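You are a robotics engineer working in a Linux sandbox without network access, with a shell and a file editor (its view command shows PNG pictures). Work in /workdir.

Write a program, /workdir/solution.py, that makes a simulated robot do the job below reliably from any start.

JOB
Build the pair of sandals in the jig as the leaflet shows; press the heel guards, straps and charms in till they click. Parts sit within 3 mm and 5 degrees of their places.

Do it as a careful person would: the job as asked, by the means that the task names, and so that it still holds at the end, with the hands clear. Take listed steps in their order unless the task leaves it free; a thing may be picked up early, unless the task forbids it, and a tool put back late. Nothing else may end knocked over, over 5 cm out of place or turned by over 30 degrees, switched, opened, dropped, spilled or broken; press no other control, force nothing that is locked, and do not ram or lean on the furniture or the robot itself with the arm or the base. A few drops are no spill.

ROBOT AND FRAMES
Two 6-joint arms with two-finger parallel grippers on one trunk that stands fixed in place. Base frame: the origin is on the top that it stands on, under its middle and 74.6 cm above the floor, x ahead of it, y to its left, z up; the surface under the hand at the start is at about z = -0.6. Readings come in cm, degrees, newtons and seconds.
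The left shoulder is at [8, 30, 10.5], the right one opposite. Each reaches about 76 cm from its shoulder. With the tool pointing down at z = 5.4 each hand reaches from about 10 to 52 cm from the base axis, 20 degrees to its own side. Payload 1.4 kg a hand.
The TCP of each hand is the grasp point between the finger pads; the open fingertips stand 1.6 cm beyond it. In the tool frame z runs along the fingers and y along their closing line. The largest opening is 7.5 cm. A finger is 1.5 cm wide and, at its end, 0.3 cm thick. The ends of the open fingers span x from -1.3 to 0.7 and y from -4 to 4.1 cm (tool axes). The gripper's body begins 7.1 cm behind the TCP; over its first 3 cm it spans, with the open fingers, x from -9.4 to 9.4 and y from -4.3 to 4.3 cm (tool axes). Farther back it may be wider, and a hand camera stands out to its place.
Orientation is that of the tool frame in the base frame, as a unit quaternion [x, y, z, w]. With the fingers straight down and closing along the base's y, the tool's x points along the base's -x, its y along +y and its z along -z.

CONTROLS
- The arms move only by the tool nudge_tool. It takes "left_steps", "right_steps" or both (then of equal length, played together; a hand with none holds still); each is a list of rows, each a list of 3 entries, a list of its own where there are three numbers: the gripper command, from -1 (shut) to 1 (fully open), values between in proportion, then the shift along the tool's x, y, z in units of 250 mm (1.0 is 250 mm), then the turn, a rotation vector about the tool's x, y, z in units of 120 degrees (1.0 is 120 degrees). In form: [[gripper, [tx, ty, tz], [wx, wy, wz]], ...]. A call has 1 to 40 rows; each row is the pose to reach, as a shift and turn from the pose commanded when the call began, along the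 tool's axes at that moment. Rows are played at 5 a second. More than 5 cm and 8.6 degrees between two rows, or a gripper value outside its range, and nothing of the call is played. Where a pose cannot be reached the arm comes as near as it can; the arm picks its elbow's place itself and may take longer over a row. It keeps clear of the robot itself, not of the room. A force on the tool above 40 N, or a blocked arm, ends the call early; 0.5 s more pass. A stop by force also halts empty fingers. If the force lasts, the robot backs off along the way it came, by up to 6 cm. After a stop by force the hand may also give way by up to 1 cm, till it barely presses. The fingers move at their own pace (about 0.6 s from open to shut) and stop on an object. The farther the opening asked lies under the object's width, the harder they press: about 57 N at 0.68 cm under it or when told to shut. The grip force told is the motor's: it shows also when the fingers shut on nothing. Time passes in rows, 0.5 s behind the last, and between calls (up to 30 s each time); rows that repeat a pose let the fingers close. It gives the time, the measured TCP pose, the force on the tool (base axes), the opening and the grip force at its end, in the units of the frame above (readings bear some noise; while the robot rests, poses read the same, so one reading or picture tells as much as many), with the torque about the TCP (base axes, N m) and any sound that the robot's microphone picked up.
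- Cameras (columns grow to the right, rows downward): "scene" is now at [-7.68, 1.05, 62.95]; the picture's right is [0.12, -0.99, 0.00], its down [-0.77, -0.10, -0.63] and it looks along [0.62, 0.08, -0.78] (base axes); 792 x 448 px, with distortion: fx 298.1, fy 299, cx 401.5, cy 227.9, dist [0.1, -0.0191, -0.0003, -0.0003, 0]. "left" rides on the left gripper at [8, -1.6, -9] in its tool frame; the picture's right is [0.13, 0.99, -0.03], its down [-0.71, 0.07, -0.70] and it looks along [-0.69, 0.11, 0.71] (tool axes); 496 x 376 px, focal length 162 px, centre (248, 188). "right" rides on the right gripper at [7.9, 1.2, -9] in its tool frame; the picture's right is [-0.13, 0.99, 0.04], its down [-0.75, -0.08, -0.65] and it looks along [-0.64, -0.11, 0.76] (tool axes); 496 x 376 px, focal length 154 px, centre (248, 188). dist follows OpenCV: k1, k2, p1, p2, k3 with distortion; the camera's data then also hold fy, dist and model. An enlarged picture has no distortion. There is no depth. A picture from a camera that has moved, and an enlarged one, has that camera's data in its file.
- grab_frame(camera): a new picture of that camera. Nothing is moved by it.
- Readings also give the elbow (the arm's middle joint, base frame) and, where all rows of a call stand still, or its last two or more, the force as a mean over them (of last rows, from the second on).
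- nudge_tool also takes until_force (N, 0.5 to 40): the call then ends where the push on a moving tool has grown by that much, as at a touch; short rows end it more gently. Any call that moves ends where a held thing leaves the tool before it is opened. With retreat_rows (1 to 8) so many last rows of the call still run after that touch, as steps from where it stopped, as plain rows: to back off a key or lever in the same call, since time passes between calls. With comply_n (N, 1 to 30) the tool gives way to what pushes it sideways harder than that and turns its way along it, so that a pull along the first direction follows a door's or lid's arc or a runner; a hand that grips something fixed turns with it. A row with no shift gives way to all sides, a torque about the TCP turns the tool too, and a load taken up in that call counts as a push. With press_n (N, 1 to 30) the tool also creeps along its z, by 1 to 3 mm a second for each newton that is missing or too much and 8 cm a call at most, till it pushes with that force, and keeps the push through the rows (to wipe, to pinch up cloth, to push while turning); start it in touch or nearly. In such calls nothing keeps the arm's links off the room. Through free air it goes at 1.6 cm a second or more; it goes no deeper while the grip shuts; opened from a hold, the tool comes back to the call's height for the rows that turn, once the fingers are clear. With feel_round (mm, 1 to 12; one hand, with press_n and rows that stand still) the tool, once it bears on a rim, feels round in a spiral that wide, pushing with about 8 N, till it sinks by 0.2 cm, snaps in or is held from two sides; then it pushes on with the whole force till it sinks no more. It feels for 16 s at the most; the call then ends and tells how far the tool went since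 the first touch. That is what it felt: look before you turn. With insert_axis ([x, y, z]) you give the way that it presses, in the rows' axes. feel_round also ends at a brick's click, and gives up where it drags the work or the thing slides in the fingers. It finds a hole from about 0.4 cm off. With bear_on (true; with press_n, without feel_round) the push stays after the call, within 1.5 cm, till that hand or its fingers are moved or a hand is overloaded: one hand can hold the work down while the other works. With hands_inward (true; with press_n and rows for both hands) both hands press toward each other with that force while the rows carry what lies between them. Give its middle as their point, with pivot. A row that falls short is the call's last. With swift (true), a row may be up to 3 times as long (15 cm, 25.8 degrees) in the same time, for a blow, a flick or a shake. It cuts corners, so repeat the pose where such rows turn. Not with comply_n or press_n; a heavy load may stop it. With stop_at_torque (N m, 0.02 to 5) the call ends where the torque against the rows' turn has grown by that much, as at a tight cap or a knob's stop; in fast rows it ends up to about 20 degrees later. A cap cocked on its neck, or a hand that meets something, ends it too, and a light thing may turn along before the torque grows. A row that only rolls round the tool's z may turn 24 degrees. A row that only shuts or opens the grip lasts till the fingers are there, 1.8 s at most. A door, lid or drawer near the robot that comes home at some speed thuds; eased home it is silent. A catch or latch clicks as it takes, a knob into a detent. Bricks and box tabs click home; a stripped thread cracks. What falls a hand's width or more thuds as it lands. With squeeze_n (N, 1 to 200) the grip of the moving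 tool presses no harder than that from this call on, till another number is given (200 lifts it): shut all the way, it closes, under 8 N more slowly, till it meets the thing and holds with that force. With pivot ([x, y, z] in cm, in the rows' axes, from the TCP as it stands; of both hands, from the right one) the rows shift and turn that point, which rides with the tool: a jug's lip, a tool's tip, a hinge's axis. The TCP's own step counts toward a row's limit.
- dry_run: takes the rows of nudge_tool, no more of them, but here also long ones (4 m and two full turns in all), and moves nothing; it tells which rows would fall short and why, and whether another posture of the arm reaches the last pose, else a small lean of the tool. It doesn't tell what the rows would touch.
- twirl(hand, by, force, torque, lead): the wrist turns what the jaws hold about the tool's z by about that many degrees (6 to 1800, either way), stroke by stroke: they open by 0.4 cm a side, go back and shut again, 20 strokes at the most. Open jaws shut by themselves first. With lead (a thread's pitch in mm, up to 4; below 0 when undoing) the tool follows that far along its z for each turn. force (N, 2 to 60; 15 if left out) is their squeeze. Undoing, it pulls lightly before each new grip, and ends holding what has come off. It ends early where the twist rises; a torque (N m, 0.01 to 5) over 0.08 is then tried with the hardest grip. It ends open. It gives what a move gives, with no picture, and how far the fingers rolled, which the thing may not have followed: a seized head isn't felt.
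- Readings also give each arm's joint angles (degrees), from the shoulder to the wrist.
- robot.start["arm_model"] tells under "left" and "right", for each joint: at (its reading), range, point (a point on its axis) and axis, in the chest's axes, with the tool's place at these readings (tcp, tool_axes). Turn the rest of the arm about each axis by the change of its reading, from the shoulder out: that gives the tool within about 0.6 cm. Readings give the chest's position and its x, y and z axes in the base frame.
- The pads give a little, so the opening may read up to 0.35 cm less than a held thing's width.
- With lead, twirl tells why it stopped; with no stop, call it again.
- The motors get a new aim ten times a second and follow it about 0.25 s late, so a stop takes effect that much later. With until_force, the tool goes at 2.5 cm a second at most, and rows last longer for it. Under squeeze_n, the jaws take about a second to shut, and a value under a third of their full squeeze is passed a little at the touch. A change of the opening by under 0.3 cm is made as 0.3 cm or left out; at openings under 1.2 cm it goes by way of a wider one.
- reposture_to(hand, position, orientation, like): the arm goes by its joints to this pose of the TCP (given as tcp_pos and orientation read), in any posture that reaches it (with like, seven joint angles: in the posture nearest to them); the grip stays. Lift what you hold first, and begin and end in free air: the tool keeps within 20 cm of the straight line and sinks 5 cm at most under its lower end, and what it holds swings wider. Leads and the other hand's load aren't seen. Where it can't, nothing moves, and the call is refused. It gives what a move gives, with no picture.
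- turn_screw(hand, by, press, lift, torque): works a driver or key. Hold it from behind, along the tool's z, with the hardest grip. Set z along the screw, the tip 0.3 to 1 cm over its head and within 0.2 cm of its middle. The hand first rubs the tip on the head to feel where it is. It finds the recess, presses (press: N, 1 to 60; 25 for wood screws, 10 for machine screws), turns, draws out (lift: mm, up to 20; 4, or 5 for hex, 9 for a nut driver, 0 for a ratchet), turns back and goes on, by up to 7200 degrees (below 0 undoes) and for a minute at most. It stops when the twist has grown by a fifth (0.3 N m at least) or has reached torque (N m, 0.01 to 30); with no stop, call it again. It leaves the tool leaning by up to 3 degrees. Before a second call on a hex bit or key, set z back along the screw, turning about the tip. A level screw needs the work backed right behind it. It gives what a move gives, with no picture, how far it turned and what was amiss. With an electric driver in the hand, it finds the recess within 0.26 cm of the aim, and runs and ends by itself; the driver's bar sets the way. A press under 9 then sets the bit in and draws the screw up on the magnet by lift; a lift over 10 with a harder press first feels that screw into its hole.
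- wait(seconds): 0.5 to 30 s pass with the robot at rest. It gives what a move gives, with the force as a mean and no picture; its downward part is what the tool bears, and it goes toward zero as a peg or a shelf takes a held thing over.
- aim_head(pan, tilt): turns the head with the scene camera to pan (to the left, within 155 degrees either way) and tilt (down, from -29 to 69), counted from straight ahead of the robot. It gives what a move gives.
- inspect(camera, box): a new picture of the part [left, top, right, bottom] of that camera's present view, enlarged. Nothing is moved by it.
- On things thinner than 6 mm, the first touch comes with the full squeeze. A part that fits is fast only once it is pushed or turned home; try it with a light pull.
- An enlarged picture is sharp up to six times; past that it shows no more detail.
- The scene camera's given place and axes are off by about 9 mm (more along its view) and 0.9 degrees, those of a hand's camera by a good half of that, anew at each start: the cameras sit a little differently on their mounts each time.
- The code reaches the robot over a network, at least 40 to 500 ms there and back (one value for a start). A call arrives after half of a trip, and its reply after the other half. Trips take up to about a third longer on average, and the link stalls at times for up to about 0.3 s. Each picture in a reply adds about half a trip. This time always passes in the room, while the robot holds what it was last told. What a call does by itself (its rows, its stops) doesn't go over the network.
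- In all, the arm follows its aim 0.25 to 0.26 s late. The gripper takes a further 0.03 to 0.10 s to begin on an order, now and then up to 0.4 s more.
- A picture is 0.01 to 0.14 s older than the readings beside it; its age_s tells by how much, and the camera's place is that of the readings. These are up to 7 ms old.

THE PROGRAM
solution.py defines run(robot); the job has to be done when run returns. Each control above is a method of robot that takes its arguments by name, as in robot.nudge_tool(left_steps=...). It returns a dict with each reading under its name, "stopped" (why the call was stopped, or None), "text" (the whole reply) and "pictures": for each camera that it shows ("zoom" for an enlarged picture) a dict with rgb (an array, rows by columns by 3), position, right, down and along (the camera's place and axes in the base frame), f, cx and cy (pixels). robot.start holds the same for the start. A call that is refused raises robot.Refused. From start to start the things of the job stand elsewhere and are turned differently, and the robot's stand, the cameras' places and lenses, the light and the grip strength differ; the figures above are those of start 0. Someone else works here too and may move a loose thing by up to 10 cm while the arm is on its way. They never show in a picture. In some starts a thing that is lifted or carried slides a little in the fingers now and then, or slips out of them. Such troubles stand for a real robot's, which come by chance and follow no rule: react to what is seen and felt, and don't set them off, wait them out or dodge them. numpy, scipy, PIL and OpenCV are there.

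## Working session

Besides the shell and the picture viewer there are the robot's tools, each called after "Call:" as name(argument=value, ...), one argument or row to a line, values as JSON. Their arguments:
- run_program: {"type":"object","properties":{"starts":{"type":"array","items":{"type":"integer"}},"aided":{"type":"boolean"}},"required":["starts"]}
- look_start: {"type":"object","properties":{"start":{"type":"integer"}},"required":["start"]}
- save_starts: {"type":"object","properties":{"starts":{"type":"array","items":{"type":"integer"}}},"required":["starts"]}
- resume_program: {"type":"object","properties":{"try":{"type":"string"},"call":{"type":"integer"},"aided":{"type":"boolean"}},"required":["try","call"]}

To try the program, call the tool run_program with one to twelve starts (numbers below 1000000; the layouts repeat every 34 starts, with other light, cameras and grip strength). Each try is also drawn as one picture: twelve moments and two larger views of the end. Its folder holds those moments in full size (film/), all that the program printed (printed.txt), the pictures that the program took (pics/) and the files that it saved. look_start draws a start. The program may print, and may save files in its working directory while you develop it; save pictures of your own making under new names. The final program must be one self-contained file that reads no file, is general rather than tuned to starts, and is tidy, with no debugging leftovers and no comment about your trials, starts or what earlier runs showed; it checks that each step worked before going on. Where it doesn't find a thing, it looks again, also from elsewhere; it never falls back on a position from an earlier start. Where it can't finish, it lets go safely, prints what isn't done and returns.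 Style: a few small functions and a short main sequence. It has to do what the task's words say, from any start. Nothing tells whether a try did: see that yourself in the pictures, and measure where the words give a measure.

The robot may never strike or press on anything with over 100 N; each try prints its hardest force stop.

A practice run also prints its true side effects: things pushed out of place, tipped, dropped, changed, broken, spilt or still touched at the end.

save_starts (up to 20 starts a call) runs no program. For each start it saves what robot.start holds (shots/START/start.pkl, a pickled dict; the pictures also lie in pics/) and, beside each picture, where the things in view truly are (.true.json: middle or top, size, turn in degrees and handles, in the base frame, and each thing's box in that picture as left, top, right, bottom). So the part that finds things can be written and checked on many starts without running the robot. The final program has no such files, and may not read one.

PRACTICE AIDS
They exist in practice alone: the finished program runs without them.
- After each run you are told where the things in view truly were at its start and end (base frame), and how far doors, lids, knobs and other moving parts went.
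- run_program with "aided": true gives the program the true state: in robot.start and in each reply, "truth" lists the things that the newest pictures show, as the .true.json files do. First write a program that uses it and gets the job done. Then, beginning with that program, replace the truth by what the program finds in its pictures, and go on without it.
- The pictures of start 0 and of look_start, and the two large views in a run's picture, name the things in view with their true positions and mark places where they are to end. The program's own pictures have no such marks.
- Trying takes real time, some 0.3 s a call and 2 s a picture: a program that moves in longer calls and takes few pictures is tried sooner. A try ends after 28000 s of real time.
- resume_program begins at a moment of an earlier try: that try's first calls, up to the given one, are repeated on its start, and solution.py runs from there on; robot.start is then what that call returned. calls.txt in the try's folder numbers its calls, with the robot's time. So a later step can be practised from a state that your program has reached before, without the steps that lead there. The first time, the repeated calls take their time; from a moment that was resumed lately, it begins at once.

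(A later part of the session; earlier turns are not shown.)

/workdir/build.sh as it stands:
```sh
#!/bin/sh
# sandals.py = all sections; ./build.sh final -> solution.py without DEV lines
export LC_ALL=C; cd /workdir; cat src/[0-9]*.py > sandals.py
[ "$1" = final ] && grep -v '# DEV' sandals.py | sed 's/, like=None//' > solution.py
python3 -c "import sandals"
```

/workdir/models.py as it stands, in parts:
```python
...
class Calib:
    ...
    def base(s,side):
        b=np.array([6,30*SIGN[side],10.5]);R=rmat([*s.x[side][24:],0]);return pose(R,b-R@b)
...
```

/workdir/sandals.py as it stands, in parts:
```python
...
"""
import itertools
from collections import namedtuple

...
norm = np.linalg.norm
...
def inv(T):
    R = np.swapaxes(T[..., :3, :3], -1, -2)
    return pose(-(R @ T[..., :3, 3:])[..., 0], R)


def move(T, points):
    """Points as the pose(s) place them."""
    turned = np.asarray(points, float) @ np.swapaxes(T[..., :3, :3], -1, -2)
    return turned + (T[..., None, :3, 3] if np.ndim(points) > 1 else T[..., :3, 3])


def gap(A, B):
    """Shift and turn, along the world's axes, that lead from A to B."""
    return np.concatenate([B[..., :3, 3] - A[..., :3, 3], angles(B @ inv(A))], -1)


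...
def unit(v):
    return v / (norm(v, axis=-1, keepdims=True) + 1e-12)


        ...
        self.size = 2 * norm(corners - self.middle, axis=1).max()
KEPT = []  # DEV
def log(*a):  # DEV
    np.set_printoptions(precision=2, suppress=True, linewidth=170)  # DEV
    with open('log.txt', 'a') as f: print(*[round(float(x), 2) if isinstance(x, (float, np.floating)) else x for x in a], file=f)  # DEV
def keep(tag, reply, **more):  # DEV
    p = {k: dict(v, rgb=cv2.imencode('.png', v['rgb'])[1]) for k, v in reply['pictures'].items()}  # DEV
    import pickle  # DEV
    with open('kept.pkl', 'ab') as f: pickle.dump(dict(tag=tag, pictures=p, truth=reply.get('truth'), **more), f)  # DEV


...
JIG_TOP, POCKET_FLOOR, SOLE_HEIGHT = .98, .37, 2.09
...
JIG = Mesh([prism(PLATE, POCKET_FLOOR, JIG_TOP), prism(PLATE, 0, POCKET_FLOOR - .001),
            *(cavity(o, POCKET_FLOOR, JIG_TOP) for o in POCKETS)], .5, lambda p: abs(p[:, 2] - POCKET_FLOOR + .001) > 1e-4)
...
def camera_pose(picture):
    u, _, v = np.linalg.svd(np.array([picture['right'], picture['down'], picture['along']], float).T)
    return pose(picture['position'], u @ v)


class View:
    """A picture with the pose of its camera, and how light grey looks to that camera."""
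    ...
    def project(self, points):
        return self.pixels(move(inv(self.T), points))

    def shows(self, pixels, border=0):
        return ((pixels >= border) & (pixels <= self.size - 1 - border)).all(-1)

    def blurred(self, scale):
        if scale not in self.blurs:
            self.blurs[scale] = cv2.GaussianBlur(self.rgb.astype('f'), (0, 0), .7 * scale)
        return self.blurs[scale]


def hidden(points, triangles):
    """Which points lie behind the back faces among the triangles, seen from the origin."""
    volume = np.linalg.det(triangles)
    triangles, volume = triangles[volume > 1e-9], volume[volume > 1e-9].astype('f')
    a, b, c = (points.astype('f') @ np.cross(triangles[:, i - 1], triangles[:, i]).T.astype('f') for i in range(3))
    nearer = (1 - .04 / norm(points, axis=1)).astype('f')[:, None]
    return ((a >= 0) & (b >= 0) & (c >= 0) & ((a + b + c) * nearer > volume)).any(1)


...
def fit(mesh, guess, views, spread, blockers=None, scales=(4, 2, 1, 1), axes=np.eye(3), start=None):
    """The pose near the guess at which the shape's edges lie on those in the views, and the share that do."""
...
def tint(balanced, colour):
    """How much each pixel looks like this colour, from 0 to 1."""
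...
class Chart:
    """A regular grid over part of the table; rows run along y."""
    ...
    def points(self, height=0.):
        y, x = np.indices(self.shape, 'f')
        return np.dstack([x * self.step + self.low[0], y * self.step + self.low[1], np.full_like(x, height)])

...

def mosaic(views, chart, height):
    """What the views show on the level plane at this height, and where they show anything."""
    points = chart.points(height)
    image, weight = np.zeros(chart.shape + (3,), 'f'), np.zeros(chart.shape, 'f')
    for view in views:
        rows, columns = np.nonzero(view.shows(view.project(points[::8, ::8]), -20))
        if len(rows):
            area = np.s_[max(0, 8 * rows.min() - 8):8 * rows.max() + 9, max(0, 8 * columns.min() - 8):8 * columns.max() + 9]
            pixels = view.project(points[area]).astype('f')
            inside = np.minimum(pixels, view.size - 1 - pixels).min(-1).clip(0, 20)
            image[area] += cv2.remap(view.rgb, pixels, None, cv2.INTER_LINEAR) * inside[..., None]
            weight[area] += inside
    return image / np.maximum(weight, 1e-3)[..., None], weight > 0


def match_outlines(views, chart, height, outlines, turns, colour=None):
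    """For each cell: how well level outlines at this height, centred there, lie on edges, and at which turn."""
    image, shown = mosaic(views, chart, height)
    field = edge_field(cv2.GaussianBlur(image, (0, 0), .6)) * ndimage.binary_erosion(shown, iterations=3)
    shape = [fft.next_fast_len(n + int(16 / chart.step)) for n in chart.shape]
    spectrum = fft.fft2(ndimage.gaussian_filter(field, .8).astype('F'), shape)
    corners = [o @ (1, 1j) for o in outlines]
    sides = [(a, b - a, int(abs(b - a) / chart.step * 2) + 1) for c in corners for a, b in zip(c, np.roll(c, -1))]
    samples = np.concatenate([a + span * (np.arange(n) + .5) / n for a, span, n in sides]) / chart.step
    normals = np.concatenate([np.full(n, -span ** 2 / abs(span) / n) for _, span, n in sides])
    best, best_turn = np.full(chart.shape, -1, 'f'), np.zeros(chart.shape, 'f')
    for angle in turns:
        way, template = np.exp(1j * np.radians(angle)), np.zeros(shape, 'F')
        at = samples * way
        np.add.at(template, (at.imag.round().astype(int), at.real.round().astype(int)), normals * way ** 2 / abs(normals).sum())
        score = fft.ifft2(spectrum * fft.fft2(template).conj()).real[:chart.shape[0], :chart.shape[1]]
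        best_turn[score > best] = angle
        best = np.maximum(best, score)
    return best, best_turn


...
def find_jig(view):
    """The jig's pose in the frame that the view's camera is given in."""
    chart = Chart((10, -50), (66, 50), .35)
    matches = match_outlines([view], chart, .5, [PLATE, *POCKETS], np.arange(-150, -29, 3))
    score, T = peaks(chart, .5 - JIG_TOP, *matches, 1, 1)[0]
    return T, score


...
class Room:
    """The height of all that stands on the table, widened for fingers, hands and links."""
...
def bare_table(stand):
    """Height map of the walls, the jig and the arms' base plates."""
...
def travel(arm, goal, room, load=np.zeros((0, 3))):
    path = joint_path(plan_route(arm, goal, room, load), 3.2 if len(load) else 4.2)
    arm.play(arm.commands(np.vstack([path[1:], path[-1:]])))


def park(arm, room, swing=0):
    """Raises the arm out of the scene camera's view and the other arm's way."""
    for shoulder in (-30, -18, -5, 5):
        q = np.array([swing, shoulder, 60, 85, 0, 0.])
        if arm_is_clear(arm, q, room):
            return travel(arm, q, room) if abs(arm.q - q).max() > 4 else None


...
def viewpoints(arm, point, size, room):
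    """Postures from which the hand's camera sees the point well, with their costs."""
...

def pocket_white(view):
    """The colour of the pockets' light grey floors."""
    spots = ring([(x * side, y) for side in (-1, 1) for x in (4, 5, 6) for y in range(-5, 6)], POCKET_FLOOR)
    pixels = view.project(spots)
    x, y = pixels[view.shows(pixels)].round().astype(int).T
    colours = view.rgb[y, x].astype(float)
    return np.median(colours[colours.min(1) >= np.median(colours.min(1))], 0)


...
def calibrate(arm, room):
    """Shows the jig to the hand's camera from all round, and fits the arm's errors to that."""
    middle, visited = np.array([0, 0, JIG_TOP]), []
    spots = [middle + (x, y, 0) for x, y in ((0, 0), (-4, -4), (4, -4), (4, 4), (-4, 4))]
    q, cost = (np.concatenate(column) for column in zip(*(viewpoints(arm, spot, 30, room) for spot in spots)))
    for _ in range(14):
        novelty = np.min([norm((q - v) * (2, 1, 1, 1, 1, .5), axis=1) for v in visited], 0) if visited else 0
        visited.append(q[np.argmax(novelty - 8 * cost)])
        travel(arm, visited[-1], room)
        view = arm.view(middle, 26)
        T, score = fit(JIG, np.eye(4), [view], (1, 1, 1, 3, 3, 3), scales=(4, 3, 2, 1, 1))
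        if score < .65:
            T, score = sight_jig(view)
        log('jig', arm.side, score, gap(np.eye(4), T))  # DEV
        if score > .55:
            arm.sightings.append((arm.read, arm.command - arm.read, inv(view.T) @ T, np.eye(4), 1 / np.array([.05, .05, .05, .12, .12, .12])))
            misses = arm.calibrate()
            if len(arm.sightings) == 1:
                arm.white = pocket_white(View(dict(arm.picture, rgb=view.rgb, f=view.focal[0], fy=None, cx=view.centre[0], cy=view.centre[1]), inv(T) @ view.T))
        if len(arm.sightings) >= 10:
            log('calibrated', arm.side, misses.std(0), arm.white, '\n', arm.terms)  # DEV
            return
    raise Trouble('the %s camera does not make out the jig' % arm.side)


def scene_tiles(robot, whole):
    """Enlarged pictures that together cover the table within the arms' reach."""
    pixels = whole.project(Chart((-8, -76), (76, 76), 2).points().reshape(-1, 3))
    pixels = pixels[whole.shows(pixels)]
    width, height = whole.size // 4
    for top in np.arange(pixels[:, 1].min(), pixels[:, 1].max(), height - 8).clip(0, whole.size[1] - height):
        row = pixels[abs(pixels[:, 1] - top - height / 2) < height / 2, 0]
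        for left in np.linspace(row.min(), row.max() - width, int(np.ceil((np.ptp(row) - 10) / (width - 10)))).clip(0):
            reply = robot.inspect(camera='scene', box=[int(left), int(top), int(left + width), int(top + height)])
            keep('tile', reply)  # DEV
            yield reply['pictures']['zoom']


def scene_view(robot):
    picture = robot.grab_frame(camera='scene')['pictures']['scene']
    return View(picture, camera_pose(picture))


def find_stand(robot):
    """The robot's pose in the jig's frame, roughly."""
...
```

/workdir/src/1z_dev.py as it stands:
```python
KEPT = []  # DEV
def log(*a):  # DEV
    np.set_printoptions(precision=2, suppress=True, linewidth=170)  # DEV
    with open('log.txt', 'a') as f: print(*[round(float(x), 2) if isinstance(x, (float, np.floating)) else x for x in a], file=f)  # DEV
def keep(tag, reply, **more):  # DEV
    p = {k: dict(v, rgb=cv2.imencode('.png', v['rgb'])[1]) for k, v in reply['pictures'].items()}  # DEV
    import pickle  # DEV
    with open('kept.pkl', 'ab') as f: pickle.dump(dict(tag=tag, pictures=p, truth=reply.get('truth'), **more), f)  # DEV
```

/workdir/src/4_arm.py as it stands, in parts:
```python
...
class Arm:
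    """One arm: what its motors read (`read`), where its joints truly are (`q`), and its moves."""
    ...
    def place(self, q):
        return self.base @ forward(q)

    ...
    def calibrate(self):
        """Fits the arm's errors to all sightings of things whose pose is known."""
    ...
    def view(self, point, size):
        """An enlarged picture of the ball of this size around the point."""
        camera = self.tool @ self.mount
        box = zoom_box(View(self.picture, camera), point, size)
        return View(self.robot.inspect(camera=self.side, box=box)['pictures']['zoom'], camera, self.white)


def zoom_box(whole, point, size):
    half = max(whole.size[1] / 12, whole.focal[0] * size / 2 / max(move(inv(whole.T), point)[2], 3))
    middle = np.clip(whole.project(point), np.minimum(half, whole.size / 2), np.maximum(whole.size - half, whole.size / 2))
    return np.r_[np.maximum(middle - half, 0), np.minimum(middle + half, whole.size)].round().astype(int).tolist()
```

```bash
cd /workdir && python3 - <<'E'
p='src/5_survey.py';s=open(p).read()
a=s.index("def mosaic(");b=s.index("def match_outlines")
s=s[:a]+'''def stitch(tiles, focal=1200):
    """One large picture from enlarged ones that share their camera."""
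    corners = np.array([(np.array([(0, 0), t['rgb'].shape[1::-1]]) - (t['cx'], t['cy'])) * focal / t['f'] for t in tiles])
    low = corners.min((0, 1))
    size = (corners.max((0, 1)) - low).astype(int).tolist()
    rgb = np.zeros((*size[::-1], 3), 'uint8')
    for tile, (first, _) in zip(tiles, corners):
        zoom = focal / tile['f']
        cv2.warpAffine(tile['rgb'], np.c_[zoom * np.eye(2), first - low + (zoom - 1) / 2], size, rgb, borderMode=cv2.BORDER_TRANSPARENT)
    return dict(tiles[0], rgb=rgb, f=focal, cx=-low[0], cy=-low[1])


def from_above(view, chart, height):
    """What the view shows on the level plane at this height, and where it shows anything."""
    pixels = view.project(chart.points(height)).astype('f')
    image = cv2.remap(view.rgb, pixels, None, cv2.INTER_LINEAR)
    return image.astype('f'), view.shows(pixels) & image.any(-1)


'''+s[b:]
s=s.replace("def match_outlines(views, chart, height, outlines, turns, colour=None):","def match_outlines(view, chart, height, outlines, turns):").replace("mosaic(views, chart, height)","from_above(view, chart, height)").replace("match_outlines([view],","match_outlines(view,")
open(p,'w').write(s)
p='src/3_vision.py';s=open(p).read()
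s=s.replace('''    def blurred(self, scale):''','''    def cropped(self, point, size):
        left, top, right, bottom = zoom_box(self, point, size, 20)
        part = copy.copy(self)
        part.rgb, part.centre, part.blurs = self.rgb[top:bottom, left:right], self.centre - (left, top), {}
        part.size = np.array(part.rgb.shape[1::-1])
        return part

    def blurred(self, scale):''')
s=s.replace('''def hidden(points''','''def zoom_box(view, point, size, least):
    """The pixels that hold the ball of this size around the point."""
    seen = move(inv(view.T), point)
    half = np.maximum(least, view.focal[0] * size / 2 * np.hypot(seen[:2], seen[2]) / max(seen[2], 3) ** 2)
    half = np.minimum(half, view.size / 2)
    middle = np.clip(view.project(point), half, view.size - half)
    return np.r_[middle - half, middle + half].round().astype(int).tolist()


def hidden(points''')
open(p,'w').write(s)
p='src/4_arm.py';s=open(p).read()
s=s[:s.index("\n\ndef zoom_box")]
s=s.replace('''        box = zoom_box(View(self.picture, camera), point, size)
        return View(self.robot.inspect(camera=self.side, box=box)['pictures']['zoom'], camera, self.white)''','''        reply = self.robot.inspect(camera=self.side, box=zoom_box(View(self.picture, camera), point, size, 31))
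        keep('hand', reply, T=camera, white=self.white, tool=self.tool, width=self.width, note=NOTE[0], side=self.side)  # DEV
        return View(reply['pictures']['zoom'], camera, self.white)''')
open(p,'w').write(s)
p='src/1_geometry.py';s=open(p).read()
s=s.replace("import itertools\n","import copy\nimport itertools\n");open(p,'w').write(s)
p='src/1z_dev.py';s=open(p).read()
s=s.replace("KEPT = []","NOTE = ['']");open(p,'w').write(s)
p='src/7_bench.py';s=open(p).read()
s=s.replace("match_outlines([view],","match_outlines(view,")
s=s.replace('''    q, cost = (np.concatenate(column) for column in zip(*(viewpoints(arm, spot, 30, room) for spot in spots)))
    for _ in range(14):
''','''    for _ in range(14):
        q, cost = (np.concatenate(column) for column in zip(*(viewpoints(arm, spot, 30, room) for spot in spots)))
''')
s=s.replace('''            misses = arm.calibrate()
            if len(arm.sightings) == 1:
                arm.white = pocket_white(View(dict(arm.picture, rgb=view.rgb, f=view.focal[0], fy=None, cx=view.centre[0], cy=view.centre[1]), inv(T) @ view.T))
''','''            misses = arm.calibrate()
            whites.append(pocket_white(view, T))
            arm.white = np.median(whites, 0)
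''').replace("middle, visited = np.array([0, 0, JIG_TOP]), []","middle, visited, whites = np.array([0, 0, JIG_TOP]), [], []")
s=s.replace("def pocket_white(view):","def pocket_white(view, jig=np.eye(4)):").replace("pixels = view.project(spots)","pixels = view.project(move(jig, spots))")
s=s.replace("Chart((-8, -76), (76, 76), 2)","Chart((-12, -76), (76, 76), 2)")
s+='''

def overview(robot, stand):
    """A sharp picture of the whole table, its camera placed by the jig."""
    picture = stitch(list(scene_tiles(robot, scene_view(robot))))
    view = View(picture, stand @ camera_pose(picture))
    T, score = fit(JIG, np.eye(4), [view.cropped((0, 0, 0), 34)], (1.5, 1.5, 1.5, 1, 1, 3), scales=(5, 3, 2, 1, 1))
    view.T = inv(T) @ view.T
    view.white = pocket_white(view)
    log('overview', score, gap(np.eye(4), T), view.white)  # DEV
    return view
'''
open(p,'w').write(s)
E
./build.sh
cat > solution.py <<'E'
import sys,pickle,time
sys.path.insert(0,'/workdir')
import sandals
from sandals import *
def run(robot):
    stand=find_stand(robot)
    arms=[Arm(robot,s,stand) for s in('left','right')];arms[0].other,arms[1].other=arms[::-1]
    H=bare_table(stand);x,y,_=np.moveaxis(Room.chart.points(),-1,0);H=np.maximum(H,np.where((x<-11)&(y>15),35,np.where(y>21,10,0))).astype('f')
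    room=Room(np.maximum(H,4.7))
    for a in arms:park(a,room)
    view=overview(robot,stand);r=robot.grab_frame(camera='scene')
    keep('whole',r,stand=stand,q=[a.q for a in arms],T=view.T,white=view.white)
    G=view.T@inv(camera_pose(r['pictures']['scene']))
    targets=[(t['name'],move(G,t['centre']),max(t['size'])) for t in r['truth'] if 'charm' in t['name'] or 'guard' in t['name']]
    targets+=[(t['name'],move(G,t['centre']),max(t['size'])) for t in r['truth'] if 'cushion' in t['name']][:2]
    ch=Chart((-60,-43),(60,21),.15);im,sh=from_above(view,ch,.7)
    for c in('green','red'):
        if c=='red' and any('heart' in t[0] for t in targets):continue
        t=cv2.GaussianBlur(tint(im/view.white,c),(0,0),3);t[(ch.points()[...,0]<-11)&(ch.points()[...,1]>15)]=0
        targets.append((c,ch.points(.7)[np.unravel_index(t.argmax(),t.shape)],1.8))
    del view,im
    targets=[(n,np.r_[p[:2],max(p[2],.6)],s) for n,p,s in targets]+[('rack',np.array([x,14,1]),14) for x in(-5,5)]
    for a in arms:
        calibrate(a,room)
        for n,p,s in targets:
            if norm(p-a.base[:3,3])>norm(p-a.other.base[:3,3]):continue
            sandals.NOTE[0]=(n,p);seen=[]
            for k in range(2):
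                try:
                    q,c=viewpoints(a,p,s,room);d=unit((a.place(q)@a.mount)[:,:3,3]-p)
                    if not len(q):log('no view',n,p);break
                    i=np.argmin(c+sum(6*d@e for e in seen));seen.append(d[i]);travel(a,q[i],room);a.view(p,s+3.5)
                except Trouble as e:log(n,p,e)
        sandals.NOTE[0]='';park(a,room)
E
```

```text
(no output)
```

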